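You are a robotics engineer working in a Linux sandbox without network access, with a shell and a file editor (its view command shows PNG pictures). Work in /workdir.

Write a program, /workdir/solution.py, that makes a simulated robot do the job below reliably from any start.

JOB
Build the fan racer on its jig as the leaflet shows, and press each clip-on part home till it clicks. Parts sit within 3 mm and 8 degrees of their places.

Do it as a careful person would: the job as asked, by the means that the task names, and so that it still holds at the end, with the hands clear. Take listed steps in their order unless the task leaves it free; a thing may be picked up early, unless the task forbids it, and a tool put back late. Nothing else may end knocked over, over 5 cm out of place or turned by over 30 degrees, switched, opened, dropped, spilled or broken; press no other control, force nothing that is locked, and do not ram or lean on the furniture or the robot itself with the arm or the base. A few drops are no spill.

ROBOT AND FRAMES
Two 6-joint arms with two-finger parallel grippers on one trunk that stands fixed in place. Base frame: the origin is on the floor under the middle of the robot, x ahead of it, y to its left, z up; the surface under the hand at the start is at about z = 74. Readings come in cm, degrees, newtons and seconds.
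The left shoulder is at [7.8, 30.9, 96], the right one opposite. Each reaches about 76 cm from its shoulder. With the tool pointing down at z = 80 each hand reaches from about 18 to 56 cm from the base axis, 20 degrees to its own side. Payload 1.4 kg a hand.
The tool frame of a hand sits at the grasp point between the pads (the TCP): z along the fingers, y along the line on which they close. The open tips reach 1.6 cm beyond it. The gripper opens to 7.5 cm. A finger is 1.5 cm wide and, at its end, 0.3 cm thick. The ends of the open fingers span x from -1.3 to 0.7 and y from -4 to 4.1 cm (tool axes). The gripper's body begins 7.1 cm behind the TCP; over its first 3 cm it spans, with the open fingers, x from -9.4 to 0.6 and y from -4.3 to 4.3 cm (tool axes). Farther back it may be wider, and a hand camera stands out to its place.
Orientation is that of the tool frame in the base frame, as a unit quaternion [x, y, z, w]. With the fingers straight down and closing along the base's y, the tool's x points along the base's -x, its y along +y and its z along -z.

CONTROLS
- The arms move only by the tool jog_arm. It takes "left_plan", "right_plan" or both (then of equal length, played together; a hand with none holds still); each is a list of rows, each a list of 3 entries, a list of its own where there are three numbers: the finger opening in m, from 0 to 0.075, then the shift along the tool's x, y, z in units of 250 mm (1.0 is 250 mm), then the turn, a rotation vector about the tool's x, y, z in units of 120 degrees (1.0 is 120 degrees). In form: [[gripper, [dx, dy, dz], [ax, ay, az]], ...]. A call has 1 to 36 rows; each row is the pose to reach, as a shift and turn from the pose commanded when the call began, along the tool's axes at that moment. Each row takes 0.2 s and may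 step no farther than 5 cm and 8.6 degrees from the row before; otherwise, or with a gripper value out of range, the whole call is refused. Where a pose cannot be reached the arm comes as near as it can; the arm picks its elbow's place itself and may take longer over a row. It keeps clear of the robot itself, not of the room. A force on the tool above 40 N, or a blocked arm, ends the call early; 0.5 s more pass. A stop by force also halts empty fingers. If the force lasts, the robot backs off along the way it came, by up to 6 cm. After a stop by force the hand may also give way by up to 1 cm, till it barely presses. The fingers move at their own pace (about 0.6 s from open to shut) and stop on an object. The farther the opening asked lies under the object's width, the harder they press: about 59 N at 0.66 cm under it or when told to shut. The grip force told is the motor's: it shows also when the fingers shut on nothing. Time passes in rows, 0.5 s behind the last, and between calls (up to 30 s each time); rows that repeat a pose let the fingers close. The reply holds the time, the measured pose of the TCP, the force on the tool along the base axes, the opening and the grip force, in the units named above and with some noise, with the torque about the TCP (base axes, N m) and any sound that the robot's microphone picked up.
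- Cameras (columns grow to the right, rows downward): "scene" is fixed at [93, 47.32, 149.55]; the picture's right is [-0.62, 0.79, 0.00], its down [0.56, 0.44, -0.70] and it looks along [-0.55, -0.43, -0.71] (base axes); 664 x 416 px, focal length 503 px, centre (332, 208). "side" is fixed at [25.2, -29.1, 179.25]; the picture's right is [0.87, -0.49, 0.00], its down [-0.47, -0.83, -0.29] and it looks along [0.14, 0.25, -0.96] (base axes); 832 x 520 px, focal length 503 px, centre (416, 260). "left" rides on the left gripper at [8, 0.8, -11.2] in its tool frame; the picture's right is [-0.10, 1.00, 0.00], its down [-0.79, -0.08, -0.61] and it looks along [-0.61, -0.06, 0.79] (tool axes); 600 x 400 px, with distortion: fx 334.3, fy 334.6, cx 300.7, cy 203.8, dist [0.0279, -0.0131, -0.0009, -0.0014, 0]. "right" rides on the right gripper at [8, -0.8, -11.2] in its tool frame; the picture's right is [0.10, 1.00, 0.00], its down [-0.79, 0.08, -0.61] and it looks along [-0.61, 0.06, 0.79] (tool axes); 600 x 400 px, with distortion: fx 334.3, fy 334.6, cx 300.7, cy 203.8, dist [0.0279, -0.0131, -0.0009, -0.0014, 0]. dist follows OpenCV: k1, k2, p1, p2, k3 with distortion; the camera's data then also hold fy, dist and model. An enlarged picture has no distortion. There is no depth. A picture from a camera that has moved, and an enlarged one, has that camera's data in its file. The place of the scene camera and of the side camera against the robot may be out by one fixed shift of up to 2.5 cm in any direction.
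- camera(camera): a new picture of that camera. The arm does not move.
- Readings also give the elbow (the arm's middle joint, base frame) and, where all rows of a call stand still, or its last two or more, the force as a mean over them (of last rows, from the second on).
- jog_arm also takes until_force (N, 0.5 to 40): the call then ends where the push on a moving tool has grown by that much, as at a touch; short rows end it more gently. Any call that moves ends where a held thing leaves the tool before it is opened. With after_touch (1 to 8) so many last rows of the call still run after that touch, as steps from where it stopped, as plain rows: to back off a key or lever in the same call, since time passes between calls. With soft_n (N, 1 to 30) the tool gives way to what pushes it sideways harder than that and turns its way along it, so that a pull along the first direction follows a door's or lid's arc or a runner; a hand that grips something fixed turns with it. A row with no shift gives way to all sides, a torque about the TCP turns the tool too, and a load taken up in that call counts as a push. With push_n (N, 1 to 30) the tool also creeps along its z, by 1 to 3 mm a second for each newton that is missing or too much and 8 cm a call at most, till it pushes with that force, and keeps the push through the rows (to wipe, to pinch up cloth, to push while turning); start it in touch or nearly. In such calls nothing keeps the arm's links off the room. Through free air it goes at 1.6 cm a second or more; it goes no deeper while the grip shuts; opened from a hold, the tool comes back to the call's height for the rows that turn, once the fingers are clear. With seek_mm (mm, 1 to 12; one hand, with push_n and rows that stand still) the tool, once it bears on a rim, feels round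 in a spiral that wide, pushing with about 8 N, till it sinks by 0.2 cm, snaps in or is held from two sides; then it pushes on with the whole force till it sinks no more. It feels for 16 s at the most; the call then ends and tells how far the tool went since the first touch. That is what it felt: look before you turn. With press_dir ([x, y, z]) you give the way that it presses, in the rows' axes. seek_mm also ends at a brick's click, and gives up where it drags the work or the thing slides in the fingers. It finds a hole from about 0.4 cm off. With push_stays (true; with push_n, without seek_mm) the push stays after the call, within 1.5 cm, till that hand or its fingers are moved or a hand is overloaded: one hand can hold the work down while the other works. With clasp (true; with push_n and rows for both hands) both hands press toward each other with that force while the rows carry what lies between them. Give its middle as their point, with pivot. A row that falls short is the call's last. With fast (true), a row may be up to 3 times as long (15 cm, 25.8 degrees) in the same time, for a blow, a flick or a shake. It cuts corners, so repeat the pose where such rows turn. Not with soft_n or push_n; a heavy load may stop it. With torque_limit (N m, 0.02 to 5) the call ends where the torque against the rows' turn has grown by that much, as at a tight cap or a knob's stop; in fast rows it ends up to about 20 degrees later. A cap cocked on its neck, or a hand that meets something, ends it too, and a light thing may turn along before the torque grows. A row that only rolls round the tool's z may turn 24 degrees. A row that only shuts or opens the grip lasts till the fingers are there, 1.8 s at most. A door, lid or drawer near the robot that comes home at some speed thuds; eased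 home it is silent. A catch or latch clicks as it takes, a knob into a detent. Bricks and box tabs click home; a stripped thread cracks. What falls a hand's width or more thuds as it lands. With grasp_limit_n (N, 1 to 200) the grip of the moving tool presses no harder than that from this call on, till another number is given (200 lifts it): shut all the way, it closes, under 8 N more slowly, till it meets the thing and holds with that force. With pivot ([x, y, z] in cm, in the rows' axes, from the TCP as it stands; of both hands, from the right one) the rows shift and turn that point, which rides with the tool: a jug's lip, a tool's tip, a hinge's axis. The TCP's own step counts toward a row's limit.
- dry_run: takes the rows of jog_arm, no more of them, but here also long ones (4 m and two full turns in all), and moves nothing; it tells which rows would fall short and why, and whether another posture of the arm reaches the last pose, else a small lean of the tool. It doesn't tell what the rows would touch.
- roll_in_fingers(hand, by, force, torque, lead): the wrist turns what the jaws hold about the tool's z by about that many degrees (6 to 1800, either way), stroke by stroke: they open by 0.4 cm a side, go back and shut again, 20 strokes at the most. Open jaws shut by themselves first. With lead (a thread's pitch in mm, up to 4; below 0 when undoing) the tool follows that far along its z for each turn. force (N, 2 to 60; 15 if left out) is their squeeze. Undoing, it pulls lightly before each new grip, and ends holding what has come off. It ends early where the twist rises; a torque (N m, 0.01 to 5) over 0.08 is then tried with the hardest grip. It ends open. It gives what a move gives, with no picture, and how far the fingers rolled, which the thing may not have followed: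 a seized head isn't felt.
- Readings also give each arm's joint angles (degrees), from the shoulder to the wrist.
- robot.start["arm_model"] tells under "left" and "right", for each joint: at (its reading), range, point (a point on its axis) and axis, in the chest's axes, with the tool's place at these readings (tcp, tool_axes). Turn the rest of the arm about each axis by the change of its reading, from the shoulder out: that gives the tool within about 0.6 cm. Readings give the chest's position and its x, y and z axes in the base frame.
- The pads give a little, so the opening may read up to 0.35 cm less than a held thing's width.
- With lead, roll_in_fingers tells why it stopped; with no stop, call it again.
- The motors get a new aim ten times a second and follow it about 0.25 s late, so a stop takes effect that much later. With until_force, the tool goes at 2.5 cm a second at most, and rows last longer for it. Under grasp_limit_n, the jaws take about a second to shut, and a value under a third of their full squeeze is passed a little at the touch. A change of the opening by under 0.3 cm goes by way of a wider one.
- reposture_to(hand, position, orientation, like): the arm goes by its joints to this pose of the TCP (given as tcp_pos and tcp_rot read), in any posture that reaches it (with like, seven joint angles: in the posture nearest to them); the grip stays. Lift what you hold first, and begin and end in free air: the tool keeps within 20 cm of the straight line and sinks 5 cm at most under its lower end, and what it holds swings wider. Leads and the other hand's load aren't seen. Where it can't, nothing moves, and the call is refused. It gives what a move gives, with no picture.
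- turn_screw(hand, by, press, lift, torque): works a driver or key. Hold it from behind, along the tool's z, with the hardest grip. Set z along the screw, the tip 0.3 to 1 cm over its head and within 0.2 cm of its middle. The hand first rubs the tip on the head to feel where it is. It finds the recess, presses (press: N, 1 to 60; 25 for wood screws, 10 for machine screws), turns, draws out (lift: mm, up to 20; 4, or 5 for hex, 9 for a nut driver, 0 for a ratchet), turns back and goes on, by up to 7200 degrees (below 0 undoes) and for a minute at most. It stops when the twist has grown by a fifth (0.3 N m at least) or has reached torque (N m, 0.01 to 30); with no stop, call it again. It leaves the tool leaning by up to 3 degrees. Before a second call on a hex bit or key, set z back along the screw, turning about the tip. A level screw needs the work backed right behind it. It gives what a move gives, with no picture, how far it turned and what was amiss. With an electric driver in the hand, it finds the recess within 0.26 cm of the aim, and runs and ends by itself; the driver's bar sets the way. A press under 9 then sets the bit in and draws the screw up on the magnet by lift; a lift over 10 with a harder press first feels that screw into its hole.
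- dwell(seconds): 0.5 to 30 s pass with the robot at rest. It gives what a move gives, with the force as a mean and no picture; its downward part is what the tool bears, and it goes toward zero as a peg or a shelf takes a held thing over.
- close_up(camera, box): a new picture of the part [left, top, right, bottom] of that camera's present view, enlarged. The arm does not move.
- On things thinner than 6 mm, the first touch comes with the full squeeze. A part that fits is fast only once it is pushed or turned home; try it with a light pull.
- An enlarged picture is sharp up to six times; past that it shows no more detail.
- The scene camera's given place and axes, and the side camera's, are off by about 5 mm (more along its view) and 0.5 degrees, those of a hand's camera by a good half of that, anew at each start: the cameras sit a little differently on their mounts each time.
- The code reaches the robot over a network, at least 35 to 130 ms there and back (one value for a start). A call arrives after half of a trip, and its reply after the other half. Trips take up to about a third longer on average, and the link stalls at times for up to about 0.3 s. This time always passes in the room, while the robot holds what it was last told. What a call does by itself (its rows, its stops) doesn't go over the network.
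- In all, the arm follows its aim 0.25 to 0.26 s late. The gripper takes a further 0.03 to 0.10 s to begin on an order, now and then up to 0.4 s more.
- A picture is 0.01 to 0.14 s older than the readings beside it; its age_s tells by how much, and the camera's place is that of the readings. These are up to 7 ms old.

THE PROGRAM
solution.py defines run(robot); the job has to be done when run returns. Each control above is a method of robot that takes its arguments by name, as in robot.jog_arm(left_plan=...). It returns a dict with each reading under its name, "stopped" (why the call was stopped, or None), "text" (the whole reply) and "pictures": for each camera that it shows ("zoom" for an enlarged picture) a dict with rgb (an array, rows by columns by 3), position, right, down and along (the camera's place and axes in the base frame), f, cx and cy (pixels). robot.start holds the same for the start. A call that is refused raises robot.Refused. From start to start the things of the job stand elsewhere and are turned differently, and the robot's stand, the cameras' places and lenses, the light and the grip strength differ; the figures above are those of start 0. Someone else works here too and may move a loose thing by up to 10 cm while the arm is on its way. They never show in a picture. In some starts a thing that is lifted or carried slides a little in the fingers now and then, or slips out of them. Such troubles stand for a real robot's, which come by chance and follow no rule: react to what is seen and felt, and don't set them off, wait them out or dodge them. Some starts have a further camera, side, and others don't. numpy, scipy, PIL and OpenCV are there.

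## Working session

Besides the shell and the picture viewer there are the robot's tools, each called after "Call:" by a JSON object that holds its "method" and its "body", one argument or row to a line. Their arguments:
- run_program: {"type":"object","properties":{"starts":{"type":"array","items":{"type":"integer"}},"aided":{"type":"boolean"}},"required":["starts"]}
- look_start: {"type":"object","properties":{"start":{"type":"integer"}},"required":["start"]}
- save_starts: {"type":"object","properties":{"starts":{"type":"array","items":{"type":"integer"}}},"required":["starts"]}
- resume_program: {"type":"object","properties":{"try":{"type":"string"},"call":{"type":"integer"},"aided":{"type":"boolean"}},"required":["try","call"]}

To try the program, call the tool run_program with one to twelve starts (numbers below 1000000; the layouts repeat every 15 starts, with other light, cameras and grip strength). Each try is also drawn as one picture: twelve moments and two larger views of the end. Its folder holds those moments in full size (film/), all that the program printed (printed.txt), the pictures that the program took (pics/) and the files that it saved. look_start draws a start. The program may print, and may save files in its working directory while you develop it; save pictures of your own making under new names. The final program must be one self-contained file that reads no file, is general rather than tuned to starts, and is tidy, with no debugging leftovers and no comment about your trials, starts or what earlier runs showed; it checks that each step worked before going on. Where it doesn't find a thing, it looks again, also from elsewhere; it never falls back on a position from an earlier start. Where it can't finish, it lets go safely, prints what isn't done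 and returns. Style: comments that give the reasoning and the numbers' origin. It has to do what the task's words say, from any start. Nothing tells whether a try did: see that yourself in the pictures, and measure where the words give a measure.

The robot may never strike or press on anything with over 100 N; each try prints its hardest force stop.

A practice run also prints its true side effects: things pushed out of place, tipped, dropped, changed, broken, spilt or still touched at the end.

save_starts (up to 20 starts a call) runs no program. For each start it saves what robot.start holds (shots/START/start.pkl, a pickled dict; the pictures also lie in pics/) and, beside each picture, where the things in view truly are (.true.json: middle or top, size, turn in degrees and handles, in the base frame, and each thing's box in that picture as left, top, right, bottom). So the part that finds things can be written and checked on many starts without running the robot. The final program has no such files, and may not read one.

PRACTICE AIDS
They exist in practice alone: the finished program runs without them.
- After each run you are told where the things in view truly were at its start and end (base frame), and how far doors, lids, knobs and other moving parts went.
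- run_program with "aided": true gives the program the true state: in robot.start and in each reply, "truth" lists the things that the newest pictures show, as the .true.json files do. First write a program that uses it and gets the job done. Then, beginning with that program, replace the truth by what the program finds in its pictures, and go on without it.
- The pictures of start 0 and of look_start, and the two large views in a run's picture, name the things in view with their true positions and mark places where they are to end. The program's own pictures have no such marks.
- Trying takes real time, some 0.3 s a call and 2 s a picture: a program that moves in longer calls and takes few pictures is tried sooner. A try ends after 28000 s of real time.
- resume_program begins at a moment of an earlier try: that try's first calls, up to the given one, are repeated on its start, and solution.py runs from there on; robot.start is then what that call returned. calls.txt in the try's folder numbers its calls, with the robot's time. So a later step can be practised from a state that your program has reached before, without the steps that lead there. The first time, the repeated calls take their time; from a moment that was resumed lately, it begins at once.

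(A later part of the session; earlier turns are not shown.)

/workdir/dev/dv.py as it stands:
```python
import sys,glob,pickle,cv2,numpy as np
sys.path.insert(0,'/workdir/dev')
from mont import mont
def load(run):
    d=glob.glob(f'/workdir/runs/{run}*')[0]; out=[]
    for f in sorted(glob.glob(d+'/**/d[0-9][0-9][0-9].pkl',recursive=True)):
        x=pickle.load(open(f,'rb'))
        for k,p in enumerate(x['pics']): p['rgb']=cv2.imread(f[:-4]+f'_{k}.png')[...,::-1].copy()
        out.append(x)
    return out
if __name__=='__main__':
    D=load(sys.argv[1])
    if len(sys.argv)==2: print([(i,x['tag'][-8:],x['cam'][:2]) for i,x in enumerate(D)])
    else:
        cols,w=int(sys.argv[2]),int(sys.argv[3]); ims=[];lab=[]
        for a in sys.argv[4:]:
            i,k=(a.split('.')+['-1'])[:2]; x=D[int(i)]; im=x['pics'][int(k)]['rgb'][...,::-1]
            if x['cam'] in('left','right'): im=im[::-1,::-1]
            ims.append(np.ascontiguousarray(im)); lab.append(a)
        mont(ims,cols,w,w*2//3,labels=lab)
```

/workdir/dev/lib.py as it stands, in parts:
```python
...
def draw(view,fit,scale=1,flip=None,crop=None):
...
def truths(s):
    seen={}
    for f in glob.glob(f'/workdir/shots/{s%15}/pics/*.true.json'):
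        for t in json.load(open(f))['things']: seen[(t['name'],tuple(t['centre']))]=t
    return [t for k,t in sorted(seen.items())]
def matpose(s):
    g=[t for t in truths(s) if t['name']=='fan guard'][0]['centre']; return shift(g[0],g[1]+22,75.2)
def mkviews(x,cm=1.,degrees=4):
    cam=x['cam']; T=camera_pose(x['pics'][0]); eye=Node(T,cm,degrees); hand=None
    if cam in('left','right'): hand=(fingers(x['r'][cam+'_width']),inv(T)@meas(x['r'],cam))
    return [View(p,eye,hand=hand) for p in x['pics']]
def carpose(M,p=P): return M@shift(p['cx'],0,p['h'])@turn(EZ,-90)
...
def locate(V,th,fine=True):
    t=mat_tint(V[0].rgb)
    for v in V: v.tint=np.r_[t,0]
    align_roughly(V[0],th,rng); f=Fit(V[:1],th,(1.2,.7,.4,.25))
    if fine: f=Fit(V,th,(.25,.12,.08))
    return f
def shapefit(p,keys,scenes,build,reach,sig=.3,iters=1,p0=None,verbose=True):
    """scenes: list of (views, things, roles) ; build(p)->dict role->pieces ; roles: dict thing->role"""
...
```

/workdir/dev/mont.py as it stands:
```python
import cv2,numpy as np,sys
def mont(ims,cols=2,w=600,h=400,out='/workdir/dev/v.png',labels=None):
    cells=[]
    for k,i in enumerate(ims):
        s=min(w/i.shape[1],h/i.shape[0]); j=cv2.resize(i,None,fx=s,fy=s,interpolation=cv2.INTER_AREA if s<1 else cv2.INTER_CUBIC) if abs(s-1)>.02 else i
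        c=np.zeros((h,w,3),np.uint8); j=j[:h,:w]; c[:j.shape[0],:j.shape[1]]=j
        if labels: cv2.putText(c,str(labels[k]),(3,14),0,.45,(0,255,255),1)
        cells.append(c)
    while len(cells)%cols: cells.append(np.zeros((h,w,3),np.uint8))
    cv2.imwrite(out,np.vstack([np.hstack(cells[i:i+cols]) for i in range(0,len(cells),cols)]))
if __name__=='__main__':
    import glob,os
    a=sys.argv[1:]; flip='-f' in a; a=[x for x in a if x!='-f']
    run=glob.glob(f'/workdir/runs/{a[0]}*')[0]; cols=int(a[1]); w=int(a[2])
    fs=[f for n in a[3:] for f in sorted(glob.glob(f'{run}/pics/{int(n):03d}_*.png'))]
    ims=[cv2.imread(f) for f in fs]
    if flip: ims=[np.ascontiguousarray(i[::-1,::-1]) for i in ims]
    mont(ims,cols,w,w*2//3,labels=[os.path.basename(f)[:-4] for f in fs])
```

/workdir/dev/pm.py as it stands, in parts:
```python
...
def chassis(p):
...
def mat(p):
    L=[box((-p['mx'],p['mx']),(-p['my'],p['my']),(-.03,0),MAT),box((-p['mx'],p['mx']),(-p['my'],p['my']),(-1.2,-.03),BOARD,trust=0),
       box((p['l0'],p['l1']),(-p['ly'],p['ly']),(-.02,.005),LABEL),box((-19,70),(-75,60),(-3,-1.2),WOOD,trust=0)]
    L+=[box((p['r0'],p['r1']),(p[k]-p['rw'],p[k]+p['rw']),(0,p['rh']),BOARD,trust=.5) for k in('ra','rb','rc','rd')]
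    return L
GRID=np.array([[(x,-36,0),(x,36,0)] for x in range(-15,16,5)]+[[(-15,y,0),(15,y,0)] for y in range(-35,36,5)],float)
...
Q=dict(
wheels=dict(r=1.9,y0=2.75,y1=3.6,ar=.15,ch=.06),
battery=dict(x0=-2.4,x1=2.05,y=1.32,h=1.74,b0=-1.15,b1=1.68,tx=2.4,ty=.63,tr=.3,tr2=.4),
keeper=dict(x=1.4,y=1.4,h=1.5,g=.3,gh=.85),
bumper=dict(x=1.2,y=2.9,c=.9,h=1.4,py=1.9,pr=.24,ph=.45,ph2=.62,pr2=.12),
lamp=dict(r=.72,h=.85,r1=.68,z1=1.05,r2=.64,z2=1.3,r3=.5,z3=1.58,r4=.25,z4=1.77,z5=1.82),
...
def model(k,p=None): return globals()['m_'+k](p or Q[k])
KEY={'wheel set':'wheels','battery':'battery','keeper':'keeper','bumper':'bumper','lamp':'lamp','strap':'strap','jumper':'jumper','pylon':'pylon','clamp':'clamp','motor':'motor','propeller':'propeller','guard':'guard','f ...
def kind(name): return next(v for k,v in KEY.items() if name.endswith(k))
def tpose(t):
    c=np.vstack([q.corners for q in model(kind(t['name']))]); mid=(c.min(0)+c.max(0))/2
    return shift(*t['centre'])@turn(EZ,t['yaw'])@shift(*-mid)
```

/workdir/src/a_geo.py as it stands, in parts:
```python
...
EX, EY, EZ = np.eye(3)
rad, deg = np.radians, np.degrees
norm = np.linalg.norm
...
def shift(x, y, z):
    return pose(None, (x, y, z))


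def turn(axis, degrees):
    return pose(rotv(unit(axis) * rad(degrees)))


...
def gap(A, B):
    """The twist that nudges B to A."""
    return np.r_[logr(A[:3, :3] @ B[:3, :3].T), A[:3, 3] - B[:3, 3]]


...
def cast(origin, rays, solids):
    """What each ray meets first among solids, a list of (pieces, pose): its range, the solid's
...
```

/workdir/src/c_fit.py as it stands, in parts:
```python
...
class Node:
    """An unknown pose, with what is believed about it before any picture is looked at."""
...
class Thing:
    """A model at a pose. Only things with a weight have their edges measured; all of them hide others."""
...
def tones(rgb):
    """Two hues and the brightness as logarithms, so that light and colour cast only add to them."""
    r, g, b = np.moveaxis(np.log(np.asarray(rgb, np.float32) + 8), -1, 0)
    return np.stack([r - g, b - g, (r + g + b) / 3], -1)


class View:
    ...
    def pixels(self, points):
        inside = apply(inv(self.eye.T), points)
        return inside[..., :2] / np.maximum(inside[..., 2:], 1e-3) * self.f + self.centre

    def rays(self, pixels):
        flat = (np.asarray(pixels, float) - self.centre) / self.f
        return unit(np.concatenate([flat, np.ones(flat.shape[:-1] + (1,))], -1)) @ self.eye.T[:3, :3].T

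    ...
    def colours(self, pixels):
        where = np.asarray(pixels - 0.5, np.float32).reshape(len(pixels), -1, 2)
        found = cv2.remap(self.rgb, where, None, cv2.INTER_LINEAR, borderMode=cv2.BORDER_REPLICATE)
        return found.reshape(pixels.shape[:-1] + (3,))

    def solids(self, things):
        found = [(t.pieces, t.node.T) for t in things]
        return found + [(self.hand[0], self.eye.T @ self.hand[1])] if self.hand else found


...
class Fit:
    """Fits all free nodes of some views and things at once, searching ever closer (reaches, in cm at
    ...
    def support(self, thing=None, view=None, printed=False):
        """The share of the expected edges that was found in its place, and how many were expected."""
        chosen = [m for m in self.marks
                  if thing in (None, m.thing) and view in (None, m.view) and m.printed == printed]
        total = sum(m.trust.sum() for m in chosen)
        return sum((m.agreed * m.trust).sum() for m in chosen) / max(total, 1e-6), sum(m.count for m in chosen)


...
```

```bash
cd /workdir; cat > dev/t3.py <<'E'
exec(open('/workdir/dev/lib.py').read())
import os
CH=chassis(P); MT=mat(P)
def world(s,near=None,r=16):
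    M=matpose(s); th=[Thing(MT,M,lines=GRID),Thing(CH,carpose(M))]; parts=[]
    for t in truths(s):
        k=kind(t['name']); T=tpose(t)
        if k=='motor': T=M@shift(10.5,-30.3,0)@turn(EZ,-90)
        if k=='propeller': T=M@shift(1.2,-30,1.0)@turn(EZ,-90)
        if near is not None and norm(T[:3,3]-near)>r: continue
        if k in('motor','propeller') or t['tilt']==0:
            if k not in('motor','propeller'): T[2,3]=t['foot_top_z'][0]
            w=Thing(model(k),Node(T,(.05,.05,.01),(.1,.1,1))); w.kind=k; w.t=t; parts.append(w)
    return th,parts
DATA=dict(wheels=[('005',0,(26,27,28)),('005',0,(29,30,31))],battery=[('005',0,(32,33,34,47))],keeper=[('005',0,(35,36,37)),('005',0,(38,39,40))],bumper=[('005',0,(41,42,43))],
 lamp=[('005',0,(44,45,46)),('005',0,(47,48,49))],strap=[('005',0,(50,51,52))],jumper=[('005',0,(53,54,55,45))],
 guard=[('005',0,(59,60,61)),('006_start8',8,(4,5,6,7))],fin=[('006_start8',8,(8,9,10,11))],
 motor=[('007_start2',2,(0,1,2,3)),('007_start10',10,(0,1,2,3))],pylon=[('007_start2',2,(4,5,6,7)),('007_start10',10,(4,5,6,7))],
 clamp=[('007_start2',2,(8,9,10,11)),('007_start10',10,(8,9,10,11))],propeller=[('007_start2',2,(12,13,14,15)),('007_start10',10,(12,13,14,15))])
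def scene(k,run,s,ids):
    D=load(run); ts=[t for t in truths(s) if kind(t['name'])==k]
    x=D[ids[0]]; v=mkviews(x)[-1]; t=min(ts,key=lambda t:norm(v.pixels(np.array(t['centre']))-v.size/2))
    th,parts=world(s,np.array(t['centre']))
    me=[p for p in parts if p.t==t]
    if me: me=me[0]; parts.remove(me)
    else: me=Thing(model(k),Node(tpose(t)@shift(0,0,1.9)@turn(EX,-11 if t['centre'][0]<40 else -11)@shift(0,0,-1.9),.2,(8,.1,1)))
    if k in('motor','propeller'): me.node=Node(me.node.T,(.02,.3,.02) if k=='motor' else (.05,.05,.02),(.1,.1,1 if k=='motor' else .01))
    others=[p for p in parts if p.kind not in('propeller','pylon','fin','guard')]
    for p in others: p.node=Node(p.node.T); p.weight=.5
    for p in parts:
        if p not in others: p.node=Node(p.node.T); p.weight=0
    V=[]; node=me.node
    for i in ids:
        W=mkviews(D[i],1.,3); me.node=Node(node.T); me.weight=.3
        f=locate(W,th+parts+[me]); G=gap(W[0].eye.T,W[0].eye.prior)
        print(k,run,i,np.round([f.support()[0],f.support(printed=True)[0],f.support(me)[0]],2),deg(G[:3]).round(1),G[3:].round(2),flush=True); V+=W
    me.node=node; me.weight=1
    return V,th+parts+[me],{me:'me'}
if __name__=='__main__':
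  for k in sys.argv[1:]:
    S=[scene(k,*d) for d in DATA[k]]; p=Q[k]; p0=dict(p)
    keys=[a for a in p if (k,a) not in {('motor','x0'),('propeller','z'),('propeller','h0')} and not(k=='propeller' and a[0]=='r')]
    for reach,it in ((.3,3),(.15,2),(.07,2)): sd,sup=shapefit(p,keys,S,lambda p:{'me':model(k,p)},reach,iters=it,p0=p0,verbose=False)
    print(k,' '.join(f'{a}={p[a]:.2f}'+(f'~{sd[a]:.2f}' if sd[a]>.03 else '') for a in keys),np.round(sup,2))
    ims=[]
    for V,th,roles in S:
        me=list(roles)[0]; me.pieces=model(k,p); f=Fit(V,th,(.07,),spacing=4); print(gap(me.node.T,me.node.prior).round(3),me.node.T[:3,3]); ims+=[draw(v,f) for v in V[1::2]]
    mont(ims[:8],4,500,333,out=f'/workdir/dev/fit_{k}.png')
    json.dump(p,open(f'/workdir/dev/Q_{k}.json','w'))
E
export OMP_NUM_THREADS=1 OPENBLAS_NUM_THREADS=1; (time python dev/t3.py wheels battery keeper bumper lamp strap jumper clamp > /tmp/a.txt 2>&1 &  time python dev/t3.py motor fin pylon guard propeller > /tmp/b.txt 2>&1; wait); cat /tmp/a.txt /tmp/b.txt
```

```text
wheels 005 26 [0.17 0.7  0.09] [ 0.3  2.  -1.8] [-0.18 -0.36 -0.21]
wheels 005 27 [0.1  0.7  0.02] [ 1.4  2.1 -1.1] [-0.59  0.31 -0.4 ]
wheels 005 28 [0.09 0.08 0.05] [ 1.1 -0.6 -1.1] [-1.17 -0.21 -0.14]
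wheels 005 29 [0.16 0.64 0.04] [ 0.2  1.8 -1.7] [-0.06 -0.12 -0.28]
wheels 005 30 [0.17 0.71 0.02] [ 1.1  2.1 -1.2] [-0.64  0.26 -0.41]
wheels 005 31 [0.17 0.34 0.05] [ 0.7  2.9 -1.2] [ 0.04 -0.68  0.05]
wheels r=1.82 y0=2.72 y1=3.57 ar=0.14 ch=0.03 [0.21 0.16]
[-0.348 -0.     0.016 -0.448 -0.745 -0.064] [34.971 36.117 74.671]
[-0.457  0.    -0.02  -0.536 -1.02  -0.303] [42.972 36.572 74.432]
battery 005 32 [0.22 0.81 0.07] [ 1.9  1.5 -1.7] [0.05 0.09 0.06]
battery 005 33 [0.28 0.74 0.03] [ 3.   1.3 -1.1] [-0.18  0.59 -0.03]
battery 005 34 [0.21 0.28 0.36] [ 2.7  2.8 -1.9] [ 0.87 -0.14  0.26]
battery 005 47 [0.21 0.78 0.06] [ 1.7  1.7 -2. ] [-0.01 -0.07  0.13]
battery x0=-2.12~0.05 x1=2.43~0.05 y=1.32 h=1.66 b0=-0.80~0.05 b1=1.98~0.05 tx=2.77~0.05 ty=0.67 tr=0.14 tr2=0.36 [0.59]
[-0.002 -0.002  0.    -0.212  0.206  0.015] [46.186 15.804 75.215]
keeper 005 35 [0.3  0.7  0.02] [ 2.6  0.8 -1.6] [0.21 0.24 0.08]
keeper 005 36 [0.28 0.72 0.02] [ 3.4  0.2 -0.8] [ 0.02  0.78 -0.55]
keeper 005 37 [0.43 0.61 0.03] [ 3.2  1.1 -1.5] [ 0.13 -0.04  0.38]
keeper 005 38 [0.22 0.74 0.04] [ 0.9  2.  -2. ] [-0.06 -0.01  0.08]
keeper 005 39 [0.13 0.65 0.06] [ 2.4  1.6 -1. ] [-0.37  0.51 -0.31]
keeper 005 40 [0.21 0.5  0.05] [ 1.4  2.6 -1.4] [ 0.08 -0.4   0.12]
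keeper x=1.39 y=1.40 h=1.47 g=0.25 gh=1.37 [0.3  0.28]
[-0.    -0.002  0.005 -0.469  0.018 -0.   ] [38.631  5.218 75.2  ]
[-0.001 -0.001 -0.006 -0.451  0.041 -0.005] [35.549 27.941 75.195]
bumper 005 41 [0.2  0.81 0.02] [ 4.   1.6 -0.4] [ 0.13 -0.76  0.02]
bumper 005 42 [0.35 0.74 0.01] [ 2.8  1.6 -1.1] [-0.53  0.07 -0.5 ]
bumper 005 43 [0.31 0.64 0.03] [ 3.   2.2 -0.9] [-0.14 -0.44  0.13]
bumper x=1.21 y=2.90 c=0.82~0.03 h=1.24 py=1.90 pr=0.24 ph=0.56~0.05 ph2=0.74 pr2=0.12 [0.25]
[ 0.    -0.001 -0.001 -0.466  0.005  0.011] [62.534 11.905 75.211]
lamp 005 44 [0.32 0.83 0.02] [ 2.8  0.8 -0.6] [-0.21 -0.28 -0.91]
lamp 005 45 [0.35 0.68 0.05] [ 3.4  0.4 -1.1] [-0.04  0.77 -0.27]
lamp 005 46 [0.36 0.67 0.04] [ 3.5  1.  -1. ] [-0.02 -0.09  0.33]
lamp 005 47 [0.21 0.77 0.  ] [ 1.7  1.7 -2. ] [-0.01 -0.08  0.14]
lamp 005 48 [0.25 0.31 0.23] [ 3.3  2.1 -0.9] [ 0.31  0.35 -0.12]
lamp 005 49 [0.22 0.66 0.07] [ 2.4  2.3 -1.1] [-0.   -0.25  0.29]
lamp r=0.75 h=1.01 r1=0.72 z1=0.96 r2=0.71 z2=1.28~0.10 r3=0.59 z3=1.65 r4=0.25~0.30 z4=1.77~0.30 z5=1.82~0.30 [0.28 0.23]
[ 0.    -0.     0.    -0.471  0.023 -0.007] [47.429  0.723 75.193]
[ 0.    -0.    -0.002 -0.458  0.018 -0.006] [45.742 20.218 75.194]
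strap 005 50 [0.23 0.79 0.01] [ 1.9  1.5 -1.6] [0.09 0.21 0.13]
strap 005 51 [0.2  0.66 0.01] [ 3.1  0.8 -0.9] [-0.08  0.73 -0.34]
strap 005 52 [0.25 0.53 0.01] [ 2.5  1.9 -1.4] [ 0.06 -0.13  0.31]
strap x=0.80 y=2.41 h=2.13 yi=1.48 hi=1.80 [0.3]
[ 0.    -0.001 -0.005 -0.436  0.003 -0.   ] [35.264 17.703 75.2  ]
jumper 005 53 [0.35 0.82 0.  ] [ 3.9  0.8 -1.1] [ 0.28 -0.32  0.53]
jumper 005 54 [0.34 0.7  0.01] [ 3.3  0.8 -1.4] [-0.3   0.56 -0.26]
jumper 005 55 [0.38 0.62 0.02] [ 3.3  1.3 -1.1] [ 0.   -0.16  0.31]
jumper 005 45 [0.35 0.69 0.01] [ 3.4  0.4 -1.1] [-0.04  0.77 -0.28]
jumper x=0.68 y=1.34 h=1.92 c=0.31~0.05 [0.08]
[-0.    -0.001  0.003 -0.379  0.037 -0.003] [49.321  4.237 75.197]
Traceback (most recent call last):
  File "/workdir/dev/t3.py", line 41, in <module>
    S=[scene(k,*d) for d in DATA[k]]; p=Q[k]; p0=dict(p)
       ~~~~~^^^^^^
  File "/workdir/dev/t3.py", line 22, in scene
    x=D[ids[0]]; v=mkviews(x)[-1]; t=min(ts,key=lambda t:norm(v.pixels(np.array(t['centre']))-v.size/2))
                                     ~~~^^^^^^^^^^^^^^^^^^^^^^^^^^^^^^^^^^^^^^^^^^^^^^^^^^^^^^^^^^^^^^^^
ValueError: min() iterable argument is empty
motor 007_start2 0 [0.28 0.74 0.13] [-0.8  0.3 -1.8] [-0.38 -0.12  0.14]
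motor 007_start2 1 [0.16 0.58 0.12] [-0.7  0.5 -1.2] [-0.95  0.05  0.39]
motor 007_start2 2 [0.32 0.6  0.17] [ 0.5 -0.9 -1.6] [-0.83  0.31  0.14]
motor 007_start2 3 [0.25 0.77 0.06] [-0.5 -1.9 -1.4] [-0.38  0.24  0.23]
motor 007_start10 0 [0.2  0.8  0.09] [-1.6 -2.1  1.2] [-0.91  0.91  1.19]
motor 007_start10 1 [0.13 0.56 0.08] [-2.9 -1.8  1.3] [-0.32 -0.06  0.8 ]
motor 007_start10 2 [0.26 0.59 0.18] [-2.2 -1.6  0.2] [-1.19 -0.21  0.23]
motor 007_start10 3 [0.33 0.87 0.05] [-1.3 -1.4  1.3] [-1.59  0.72  0.01]
motor r=1.35 x1=1.90 br=0.46 b0=-2.19 b1=2.14 sr=0.09 s1=3.30 tz=0.96 tx=-2.48 tw=0.19 [0.32 0.27]
[-0.001 -0.004 -0.018 -0.359 -0.065 -0.013] [ 55.141 -30.365  75.187]
[-0.001 -0.002 -0.011 -0.199 -0.069 -0.058] [ 60.301 -25.369  75.142]
fin 006_start8 8 [0.2  0.71 0.02] [-1.2 -0.6  2.1] [0.08 0.39 0.81]
fin 006_start8 9 [0.17 0.59 0.02] [-0.7 -1.2  2.4] [0.56 0.17 0.58]
fin 006_start8 10 [0.21 0.47 0.01] [-1.8 -1.   1.6] [-0.43 -0.84  0.1 ]
fin 006_start8 11 [0.25 0.5  0.05] [-1.7 -0.4  2. ] [-1.1  -0.22  0.21]
fin x=1.05 y=0.80 h=1.14 c=0.30~0.05 t=0.10 ax=-0.92 bx=0.88~0.04 cx=2.35 cz=3.40~0.06 dx=2.37 dz=7.23~0.04 ex=0.32~0.03 ez=7.25~0.04 fx=-0.92 fz=4.35~0.08 [0.22]
[ 0.    -0.     0.016 -0.393  0.03  -0.001] [ 31.561 -10.383  75.199]
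pylon 007_start2 4 [0.32 0.84 0.05] [-1.3 -0.3 -1.8] [-0.42  0.24 -0.11]
pylon 007_start2 5 [0.23 0.65 0.09] [-1.1  0.3 -1.2] [-1.07  0.06  0.23]
pylon 007_start2 6 [0.37 0.7  0.16] [ 0.  -0.3 -1.8] [-1.01  0.27  0.17]
pylon 007_start2 7 [0.34 0.75 0.13] [ 0.2 -1.3 -1.7] [-0.6   0.36  0.09]
pylon 007_start10 4 [0.17 0.71 0.04] [-0.3 -3.   2. ] [-0.86  0.67  0.53]
pylon 007_start10 5 [0.12 0.51 0.06] [-2.  -3.   1.8] [-0.07  0.14  0.77]
pylon 007_start10 6 [0.2  0.54 0.04] [-1.7 -2.7  0.6] [-0.82 -0.38  0.14]
pylon 007_start10 7 [0.25 0.63 0.11] [ 0.1 -2.1  1.7] [-1.62  0.46 -0.03]
pylon bx=1.63 by=1.31 bh=1.16 nx=1.25 ny=0.87 nh=2.63 t0=-2.45 t1=2.08 ty=1.74 th=3.00 wt=0.31 wh=3.99 wv=3.77~0.05 wtt=0.17 et=0.31 eh=3.54 ev=2.99 ett=0.17 lc=-0.19 ll=1.25 ly=2.10 l0=2.83 l1=2.96 ei=0.93 ej=4.01 ek=3.81 [0.28 0.2 ]
[-0.    -0.002  0.001 -0.46   0.005  0.002] [58.416  3.804 75.202]
[ 0.    -0.001  0.007 -0.464 -0.005 -0.003] [ 35.906 -10.799  75.197]
guard 005 59 [0.16 0.78 0.14] [-2.9  4.1  0.3] [0.84 0.05 0.42]
guard 005 60 [0.11 0.63 0.02] [-1.3  5.   0.2] [0.07 0.16 0.12]
guard 005 61 [0.19 0.77 0.06] [-1.8  4.8 -0.1] [ 0.2  -0.44  0.17]
guard 006_start8 4 [0.18 0.75 0.27] [-0.7 -0.3  2.6] [-1.09 -0.06  0.31]
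guard 006_start8 5 [0.12 0.5  0.03] [-1.1 -0.3  2.2] [0.31 0.05 0.66]
guard 006_start8 6 [0.22 0.58 0.14] [-1.9 -0.   1.2] [-0.96 -0.77  0.12]
guard 006_start8 7 [0.16 0.71 0.05] [-1.6  0.6  1.9] [-1.34  0.29  0.21]
guard x=0.59 R=3.97 Ri=3.71 z=4.38 fy=2.41 fh=1.05 fx=0.59 sx=0.12 sw=0.09 m1=2.28 m0=2.24 i1=0.97 i0=0.71 sa=-0.00 [0.18 0.2 ]
[-0.001 -0.002 -0.001 -0.457  0.033 -0.005] [ 49.543 -21.967  75.195]
[-0.001 -0.003 -0.    -0.456  0.035  0.002] [ 44.544 -21.965  75.202]
propeller 007_start2 12 [0.17 0.79 0.  ] [-0.7 -2.  -1.1] [-0.93  0.62  0.17]
propeller 007_start2 13 [0.15 0.56 0.01] [-0.7  0.5 -1.1] [-0.97 -0.05  0.39]
propeller 007_start2 14 [0.27 0.63 0.01] [ 0.5 -1.  -1.6] [-0.8   0.29  0.14]
propeller 007_start2 15 [0.31 0.72 0.01] [-0.5 -2.5 -1.2] [-0.23  0.38  0.01]
propeller 007_start10 12 [0.15 0.74 0.  ] [-1.5 -2.4  2.2] [-0.7   0.78  0.67]
propeller 007_start10 13 [0.1  0.52 0.01] [-2.8 -1.9  1.9] [-0.19 -0.27  0.49]
propeller 007_start10 14 [0.21 0.62 0.01] [-2.1 -1.8  0.2] [-1.17 -0.24  0.27]
propeller 007_start10 15 [0.28 0.77 0.02] [-1.1 -1.7  1.5] [-1.58  0.74  0.12]
propeller hr=0.54~0.03 h1=0.74~0.12 h2=1.01~0.03 hr2=0.32 a=0.08~0.03 u0=0.43~0.05 v0=0.11~0.06 p0=0.17~0.04 q0=-0.04~0.06 u1=0.59~0.05 v1=-0.53~0.08 p1=0.43~0.04 q1=-0.48~0.05 u2=0.90~0.07 v2=-1.09~0.09 p2=0.36~0.06 q2=-0.32~0.05 u3=0.91~0.13 v3=-0.99~0.23 p3=0.31~0.12 q3=-0.33~0.21 u4=0.73~0.22 v4=-0.82~0.22 p4=0.16~0.21 q4=-0.26~0.16 u5=0.30~0.25 v5=-0.32~0.25 p5=0.09~0.23 q5=-0.07~0.22 [0.02 0.01]
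[ 0.    -0.     0.    -0.074 -0.012 -0.006] [ 46.126 -30.012  76.194]
[-0.    -0.     0.    -0.009 -0.015 -0.   ] [ 51.191 -25.015  76.2  ]
real	0m47.287s
user	0m43.549s
sys	0m0.954s

real	1m8.790s
user	1m49.276s
sys	0m1.959s
```

```bash
cd /workdir; sed -i "s/return shift(g\[0\],g\[1\]+22,75.2)/return shift(g[0]+.47,g[1]+21.98,75.2)/" dev/lib.py; sed -i "s/if name.endswith(k))/if name.endswith(' '+k) or name==k)/" dev/pm.py; sed -i "s/M@shift(10.5,-30.3,0)/M@shift(10.1,-30.36,0)/; s/M@shift(1.2,-30,1.0)/M@shift(0,-30,1.0)/; s/else (.05,.05,.02),(.1,.1,1 if k=='motor' else .01)/else (.3,.3,.02),(.1,.1,1 if k=='motor' else .01)/; s/(.02,.3,.02) if k=='motor'/(.2,.3,.02) if k=='motor'/" dev/t3.py
sed -i "s/turn(EX,-11 if t\['centre'\]\[0\]<40 else -11)/turn(EX,-11)/" dev/t3.py
python - <<'E'
exec(open('/workdir/dev/lib.py').read())
c=np.vstack([q.corners for q in model('propeller')]); print(c.min(0),c.max(0))
E
export OMP_NUM_THREADS=1 OPENBLAS_NUM_THREADS=1; (time python dev/t3.py wheels battery keeper bumper lamp strap jumper clamp > /tmp/a.txt 2>&1 &  time python dev/t3.py motor fin pylon guard propeller > /tmp/b.txt 2>&1; wait); cat /tmp/a.txt /tmp/b.txt | grep -v ' 00[567]'
```

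```text
[-2.075 -3.051  0.   ] [3.35  3.051 1.   ]
wheels r=1.81 y0=2.69 y1=3.55 ar=0.14 ch=0.01 [0.22 0.18]
[-0.35  -0.     0.019  0.027 -0.736 -0.068] [35.446 36.126 74.667]
[-0.52   0.    -0.021 -0.073 -1.144 -0.157] [43.434 36.448 74.578]
battery x0=-2.44~0.05 x1=2.11~0.05 y=1.32 h=1.66 b0=-1.12~0.05 b1=1.66~0.05 tx=2.45~0.05 ty=0.67 tr=0.13 tr2=0.36 [0.59]
[-0.002 -0.001 -0.     0.    -0.003  0.016] [46.399 15.595 75.216]
keeper x=1.39 y=1.40 h=1.48 g=0.25 gh=1.35~0.04 [0.27 0.26]
[-0.    -0.001  0.004 -0.009 -0.001  0.009] [39.091  5.199 75.209]
[-0.    -0.    -0.006  0.008  0.018  0.006] [36.008 27.918 75.206]
bumper x=1.21 y=2.90 c=0.82~0.03 h=1.25 py=1.90 pr=0.24 ph=0.55~0.05 ph2=0.74 pr2=0.12 [0.25]
[-0.    -0.    -0.001 -0.009 -0.014  0.013] [62.991 11.886 75.213]
lamp r=0.76 h=1.01 r1=0.71 z1=0.97 r2=0.71 z2=1.32~0.07 r3=0.60 z3=1.63 r4=0.25~0.30 z4=1.77~0.30 z5=1.82~0.30 [0.3  0.29]
[-0.     0.    -0.002 -0.019  0.013 -0.009] [47.881  0.713 75.191]
[-0.    -0.     0.002  0.     0.003 -0.01 ] [46.2   20.203 75.19 ]
strap x=0.80 y=2.41 h=2.15 yi=1.47 hi=1.80 [0.31]
[ 0.    -0.    -0.005  0.014 -0.007 -0.   ] [35.714 17.693 75.2  ]
jumper x=0.71 y=1.31 h=1.97 c=0.35~0.04 [0.1]
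[-0.    -0.     0.005 -0.001  0.011  0.005] [49.699  4.211 75.205]
clamp x=0.91 y=2.11 h=2.97 hi=2.67 yi=1.76 [0.26 0.22]
[-0.    -0.001  0.003 -0.004 -0.008 -0.   ] [32.396 -1.408 75.2  ]
[-0.     0.     0.008 -0.012  0.011 -0.001] [64.788  8.211 75.199]
motor r=1.38 x1=1.87 br=0.49 b0=-2.18 b1=2.13 sr=0.11 s1=3.29 tz=0.96 tx=-2.47 tw=0.24 [0.4  0.36]
[ 0.001 -0.     0.004 -0.09  -0.006  0.018] [ 55.48  -30.386  75.218]
[ 0.    -0.     0.007 -0.086 -0.019  0.027] [ 60.484 -25.399  75.227]
fin x=1.06 y=0.80 h=1.16 c=0.32~0.04 t=0.10 ax=-0.90 bx=0.90~0.04 cx=2.37 cz=3.40~0.06 dx=2.39 dz=7.23~0.04 ex=0.35~0.03 ez=7.24~0.04 fx=-0.90 fz=4.35~0.08 [0.22]
[0.    0.    0.015 0.052 0.004 0.003] [ 32.006 -10.409  75.203]
pylon bx=1.80 by=1.30 bh=1.16 nx=1.13 ny=0.87 nh=2.63 t0=-2.28 t1=2.24 ty=1.74 th=2.99 wt=0.31 wh=4.00 wv=3.78~0.05 wtt=0.17 et=0.31 eh=3.28 ev=3.01~0.06 ett=0.20 lc=-0.02 ll=1.25 ly=2.10 l0=2.83 l1=2.83 ei=0.92 ej=4.01 ek=3.81 [0.3  0.22]
[ 0.    -0.001  0.002  0.017 -0.18   0.002] [58.893  3.619 75.202]
[ 0.001 -0.     0.008 -0.149 -0.111 -0.003] [ 36.221 -10.905  75.197]
guard x=0.59 R=3.97 Ri=3.71 z=4.39 fy=2.42 fh=1.06 fx=0.58 sx=0.12 sw=0.09 m1=2.32 m0=2.24 i1=0.97 i0=0.71 sa=0.00 [0.18 0.2 ]
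[-0.001  0.    -0.001 -0.018  0.012 -0.002] [ 49.982 -21.988  75.198]
[-0.001 -0.     0.    -0.007  0.012  0.002] [ 44.993 -21.988  75.202]
propeller hr=0.50 h1=0.97 h2=1.00~0.30 hr2=0.28~0.30 a=-0.04~0.04 u0=0.09~0.05 v0=-0.13~0.09 p0=0.20~0.05 q0=-0.11~0.11 u1=0.68~0.07 v1=-0.50~0.08 p1=0.18~0.06 q1=-0.36~0.05 u2=0.92~0.11 v2=-0.86~0.19 p2=0.21~0.06 q2=-0.37~0.15 u3=0.92~0.20 v3=-0.96~0.21 p3=0.36~0.19 q3=-0.34~0.18 u4=0.79~0.24 v4=-0.82~0.20 p4=0.23~0.23 q4=-0.26~0.17 u5=0.31~0.27 v5=-0.31~0.25 p5=0.07~0.20 q5=-0.08~0.19 [0.02 0.02]
[ 0.     0.    -0.     0.427 -0.46   0.   ] [ 45.897 -30.48   76.2  ]
[ 0.     0.    -0.     0.487 -0.443 -0.002] [ 50.957 -25.463  76.198]
real	0m51.045s
user	0m47.148s
sys	0m0.829s

real	1m6.292s
user	1m50.218s
sys	0m1.451s
```

```bash
cd /workdir; python - <<'E'
import cv2,numpy as np
r=lambda k:cv2.imread(f'dev/fit_{k}.png')
cv2.imwrite('dev/v.png',np.vstack([r('pylon')[:333],r('guard')[333:],r('wheels')[:333],r('propeller')[:333]]))
E
```

```text
(no output)
```

View /workdir/dev/v.png

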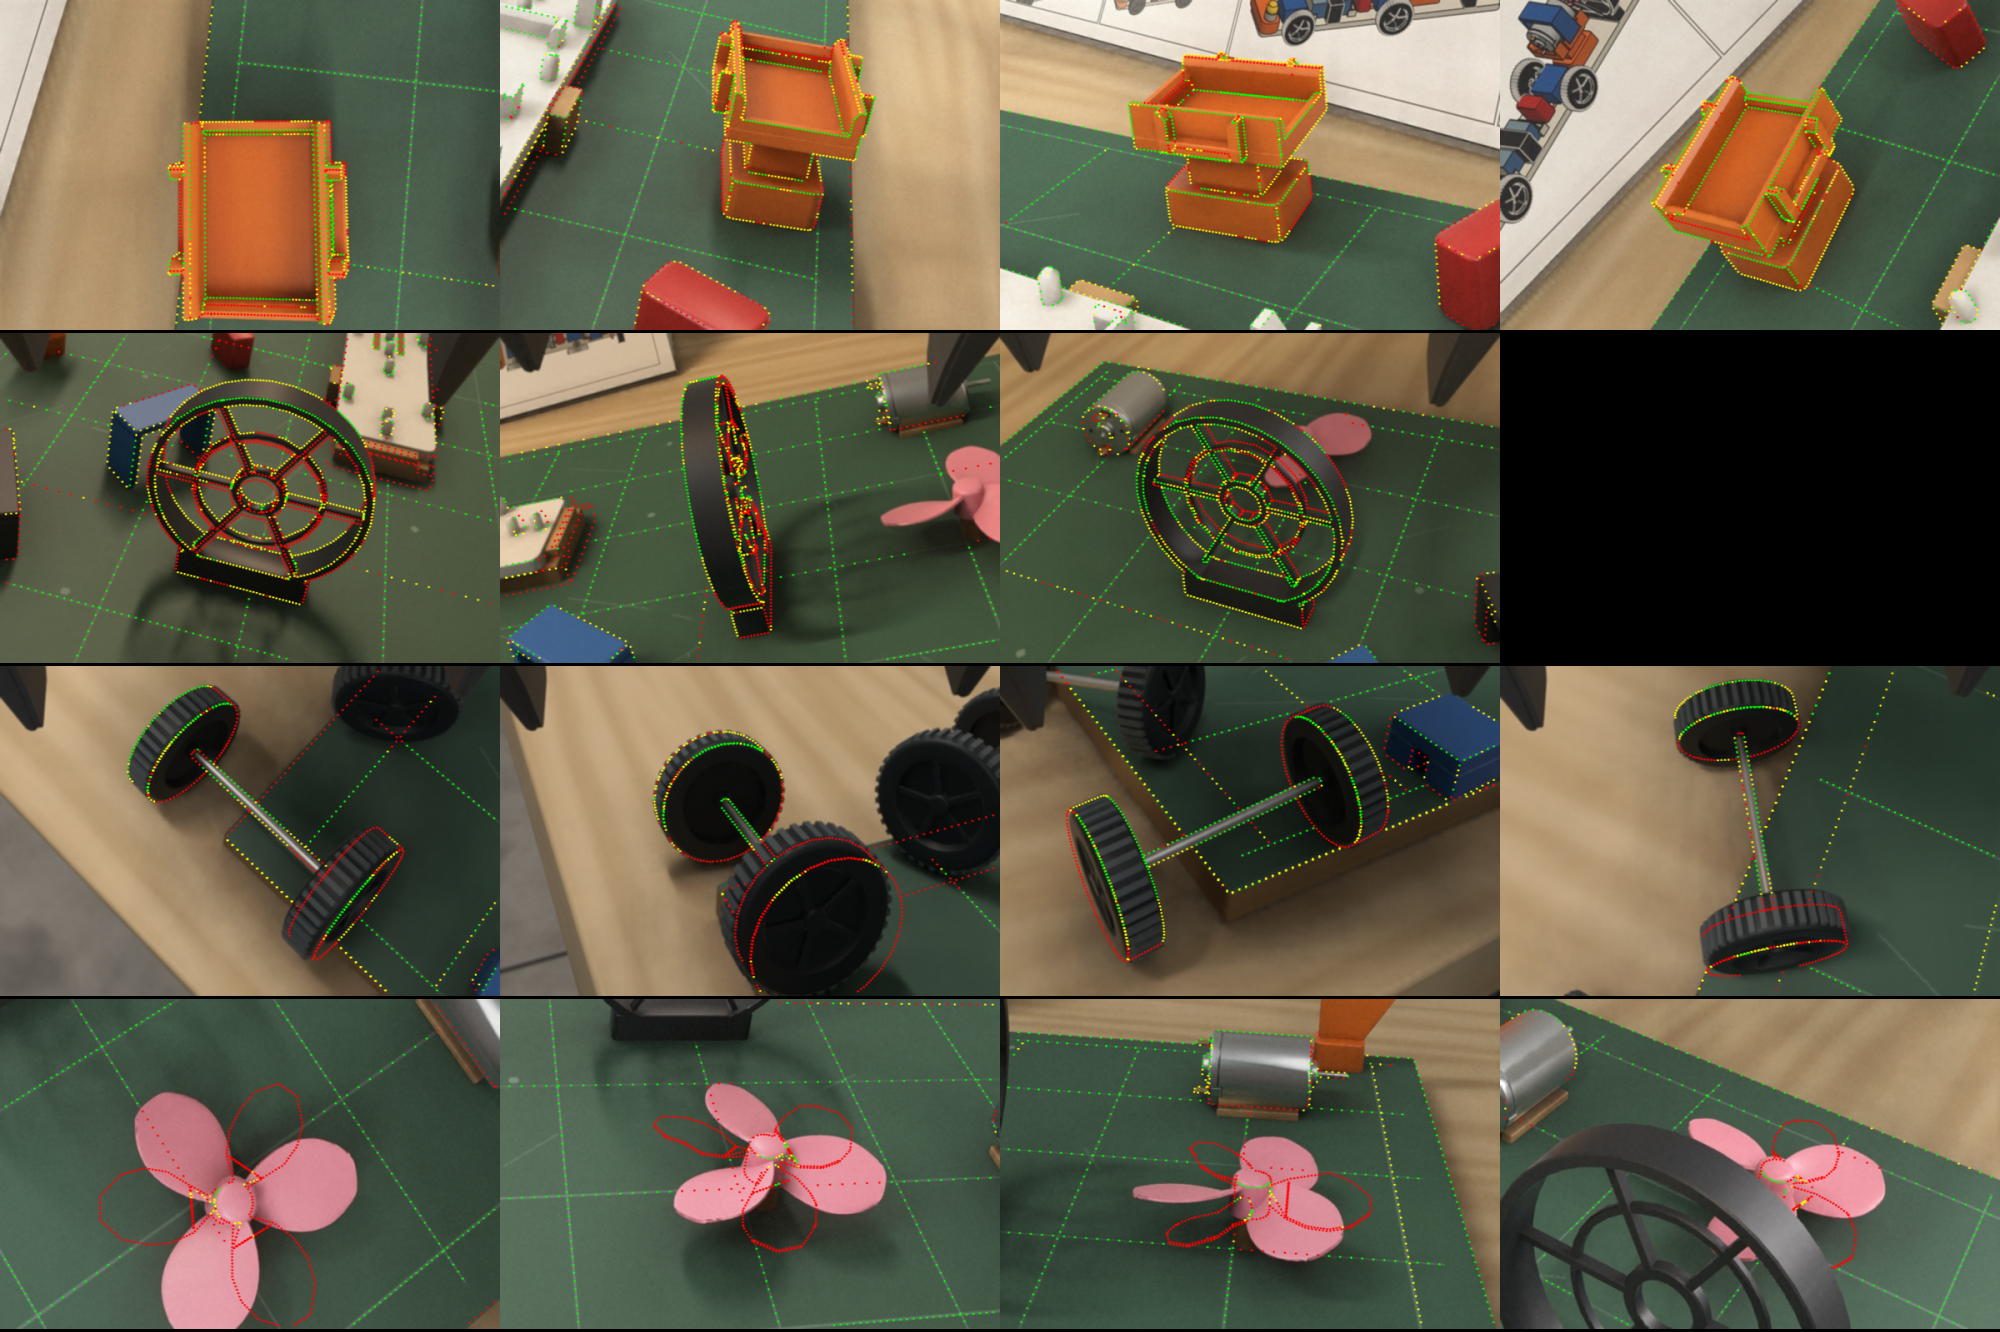

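```bash
cd /workdir; python - <<'E'
import json,glob
Q={f.split('Q_')[1][:-5]:json.load(open(f)) for f in glob.glob('dev/Q_*.json')}
for k in('wheels','propeller'): del Q[k]
Q['keeper'].update(gh=.85,g=.27)
Q['battery'].update(tr=.28,tr2=.38,h=1.68)
Q['lamp'].update(z1=1.1,r1=.7,r2=.68)
Q['pylon'].update(t0=-2.26,t1=2.26,lc=0,l0=2.5,l1=2.83,eh=3.55,ev=3.3)
Q['guard'].update(sx=.35,m0=2.1,m1=2.3)
Q['propeller']=dict(a=3.14159)
json.dump(Q,open('dev/Q.json','w'))
E
sed -i "s/turn(EX,-11)/turn(EX,11)/; s/M@shift(10.1,-30.36,0)/M@shift(10.02,-30.37,0.02)/; s/M@shift(0,-30,1.0)/M@shift(.5,-30.48,1.0)/" dev/t3.py
cat > dev/t4.py <<'E'
__name__='x'
exec(open('/workdir/dev/t3.py').read())
# paint statistics
out={}
for k in ('battery','keeper','bumper','lamp','strap','jumper','clamp','motor','fin','pylon','guard'):
  for d in DATA[k]:
    import io,contextlib
    with contextlib.redirect_stdout(io.StringIO()): V,th,roles=scene(k,*d)
    for t in th: t.weight=t.weight or 0
    for v in V:
        c,r=np.meshgrid(np.arange(1.5,v.size[0],3),np.arange(1.5,v.size[1],3)); px=np.c_[c.ravel(),r.ravel()]
        reach,who,paint,nrm=cast(v.eye.T[:3,3],v.rays(px),v.solids(th)); pm=paint.reshape(c.shape).astype(np.float32)
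        ok=(cv2.erode(pm,np.ones((3,3)))==cv2.dilate(pm,np.ones((3,3)))).ravel()
        tone=tones(v.colours(px[:,None])[:,0])
        m=ok&(paint==MAT)
        if m.sum()<500: continue
        base=np.median(tone[m],0)
        for p in np.unique(paint[ok]):
            if p<0: continue
            i=np.flatnonzero(ok&(paint==p)); i=rng.permutation(i)[:150]
            out.setdefault(p,[]).append(np.c_[tone[i]-base,nrm[i,2],np.tile(base,(len(i),1)),tone[i]])
pickle.dump(out,open('/workdir/dev/paints.pkl','wb'))
names=list(PAINTS)
mad=lambda a:(np.percentile(a,84,0)-np.percentile(a,16,0))/2
for p in sorted(out):
    a=np.vstack(out[p]); up=a[:,3]>.6
    print(f'{names[p]:7s}',len(a),'rel',np.median(a[:,:3],0).round(2),mad(a[:,:3]).round(2),'abs',np.median(a[:,7:],0).round(2),mad(a[:,7:]).round(2),'up',np.median(a[up,:3],0).round(2) if up.any() else '','side',np.median(a[~up,:3],0).round(2) if (~up).any() else '','was',(TONES[p]-TONES[0]).round(2))
print(TONES[0])
E
export OMP_NUM_THREADS=1 OPENBLAS_NUM_THREADS=1; (python dev/t3.py wheels propeller > /tmp/a.txt 2>&1 & python dev/t4.py > /tmp/b.txt 2>&1; wait); cat /tmp/a.txt /tmp/b.txt | grep -v ' 00[567]'
```

```text
wheels r=1.83 y0=2.61 y1=3.47 ar=0.15 ch=0.01 [0.29 0.28]
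[ 0.002  0.    -0.005 -0.015 -0.048 -0.023] [35.366 36.09  74.712]
[ 0.008  0.    -0.004 -0.083 -0.116 -0.012] [42.81  37.092 74.722]
propeller hr=0.61 h1=0.70~0.11 h2=0.98 hr2=0.54 a=3.07 u0=0.32~0.03 v0=-0.26~0.04 p0=0.09~0.04 q0=-0.48~0.05 u1=0.69~0.09 v1=-0.62 p1=0.11~0.05 q1=-0.34 u2=1.47~0.12 v2=-0.74 p2=0.34~0.07 q2=-0.39 u3=1.61~0.03 v3=-0.75 p3=0.33 q3=-0.37 u4=1.41~0.03 v4=-0.50~0.03 p4=0.34~0.03 q4=-0.30 u5=0.90~0.05 v5=0.11~0.05 p5=0.10 q5=-0.15 [0.12 0.1 ]
[-0.    -0.     0.     0.005  0.019 -0.007] [ 45.975 -30.481  76.193]
[-0.001 -0.     0.     0.017  0.019 -0.001] [ 50.987 -25.481  76.199]
MAT     18300 rel [-0. -0. -0.] [0.02 0.01 0.15] abs [-0.23 -0.19  4.32] [0.05 0.03 0.2 ] up [-0. -0. -0.] side  was [0. 0. 0.]
WOOD    15304 rel [ 0.39 -0.08  0.51] [0.07 0.11 0.26] abs [ 0.16 -0.27  4.86] [0.07 0.12 0.28] up [ 0.39 -0.08  0.51] side [ 0.42 -0.07  0.48] was [ 0.54 -0.13  0.56]
BOARD   7750 rel [ 0.48 -0.19 -0.26] [0.06 0.04 0.43] abs [ 0.25 -0.38  4.03] [0.04 0.05 0.49] up [ 0.47 -0.18  0.37] side [ 0.48 -0.19 -0.33] was [ 0.69 -0.3   0.06]
WHITE   12702 rel [0.29 0.11 0.79] [0.03 0.02 0.23] abs [ 0.05 -0.08  5.12] [0.02 0.03 0.26] up [0.29 0.11 0.84] side [0.28 0.11 0.48] was [0.35 0.18 0.82]
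LABEL   4809 rel [0.31 0.03 0.76] [0.04 0.02 0.31] abs [ 0.07 -0.16  5.1 ] [0.03 0.05 0.34] up [0.31 0.03 0.76] side  was [0.41 0.03 0.84]
COPPER  396 rel [ 0.77 -0.27 -0.01] [0.02 0.04 0.16] abs [ 0.53 -0.45  4.2 ] [0.02 0.04 0.11] up [ 0.77 -0.27 -0.01] side  was [ 0.94 -0.3   0.15]
BRASS   669 rel [ 0.44 -0.26  0.2 ] [0.03 0.04 0.17] abs [ 0.19 -0.44  4.48] [0.03 0.05 0.21] up [ 0.41 -0.21  0.32] side [ 0.44 -0.27  0.17] was [ 0.54 -0.47  0.18]
BLACK   6735 rel [ 0.24  0.16 -0.49] [0.06 0.04 0.46] abs [ 0.01 -0.04  3.83] [0.06 0.06 0.47] up [ 0.26  0.17 -0.27] side [ 0.2   0.14 -0.86] was [ 0.33  0.25 -0.55]
BLUE    6623 rel [-0.18  0.58  0.19] [0.09 0.04 0.43] abs [-0.41  0.37  4.49] [0.09 0.05 0.43] up [-0.16  0.59  0.26] side [-0.26  0.56 -0.48] was [-0.24  0.78  0.01]
ORANGE  6032 rel [ 0.89 -0.59 -0.06] [0.07 0.14 0.33] abs [ 0.68 -0.78  4.29] [0.05 0.15 0.32] up [ 0.89 -0.47  0.1 ] side [ 0.9  -0.64 -0.13] was [ 1.1  -0.61  0.02]
RED     4150 rel [ 1.25  0.04 -0.36] [0.12 0.05 0.44] abs [ 1.02 -0.17  4.  ] [0.1  0.06 0.44] up [1.23 0.07 0.06] side [ 1.29 -0.   -0.63] was [ 1.76  0.19 -0.23]
YELLOW  2954 rel [ 0.44 -1.    0.35] [0.02 0.15 0.22] abs [ 0.2  -1.18  4.66] [0.02 0.15 0.24] up [ 0.44 -0.95  0.44] side [ 0.44 -1.07  0.17] was [ 0.6  -1.22  0.32]
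PINK    2286 rel [0.71 0.26 0.69] [0.07 0.02 0.2 ] abs [0.47 0.06 5.02] [0.07 0.06 0.23] up [0.71 0.26 0.7 ] side [0.79 0.29 0.33] was [0.92 0.34 0.67]
STEEL   3297 rel [0.22 0.14 0.34] [0.06 0.06 0.38] abs [-0.01 -0.05  4.65] [0.05 0.07 0.38] up [0.23 0.16 0.47] side [ 0.18  0.08 -0.06] was [0.33 0.2  0.47]
CHROME  2023 rel [-0.02 -0.03 -0.36] [0.12 0.04 0.27] abs [-0.27 -0.22  3.92] [0.12 0.04 0.3 ] up  side [-0.02 -0.03 -0.36] was [0.15 0.07 0.03]
PRINT   3087 rel [0.   0.37 0.18] [0.27 0.19 0.41] abs [-0.24  0.19  4.47] [0.26 0.18 0.4 ] up [0.02 0.39 0.28] side [-0.03  0.35 -0.25] was [0.05 0.54 0.31]
HIDDEN  15478 rel [ 0.26  0.11 -0.42] [0.06 0.06 0.48] abs [ 0.03 -0.08  3.89] [0.06 0.07 0.5 ] up [0.27 0.13 0.65] side [ 0.25  0.11 -0.43] was [ 0.33  0.25 -0.46]
[-0.332 -0.245  4.329]
```

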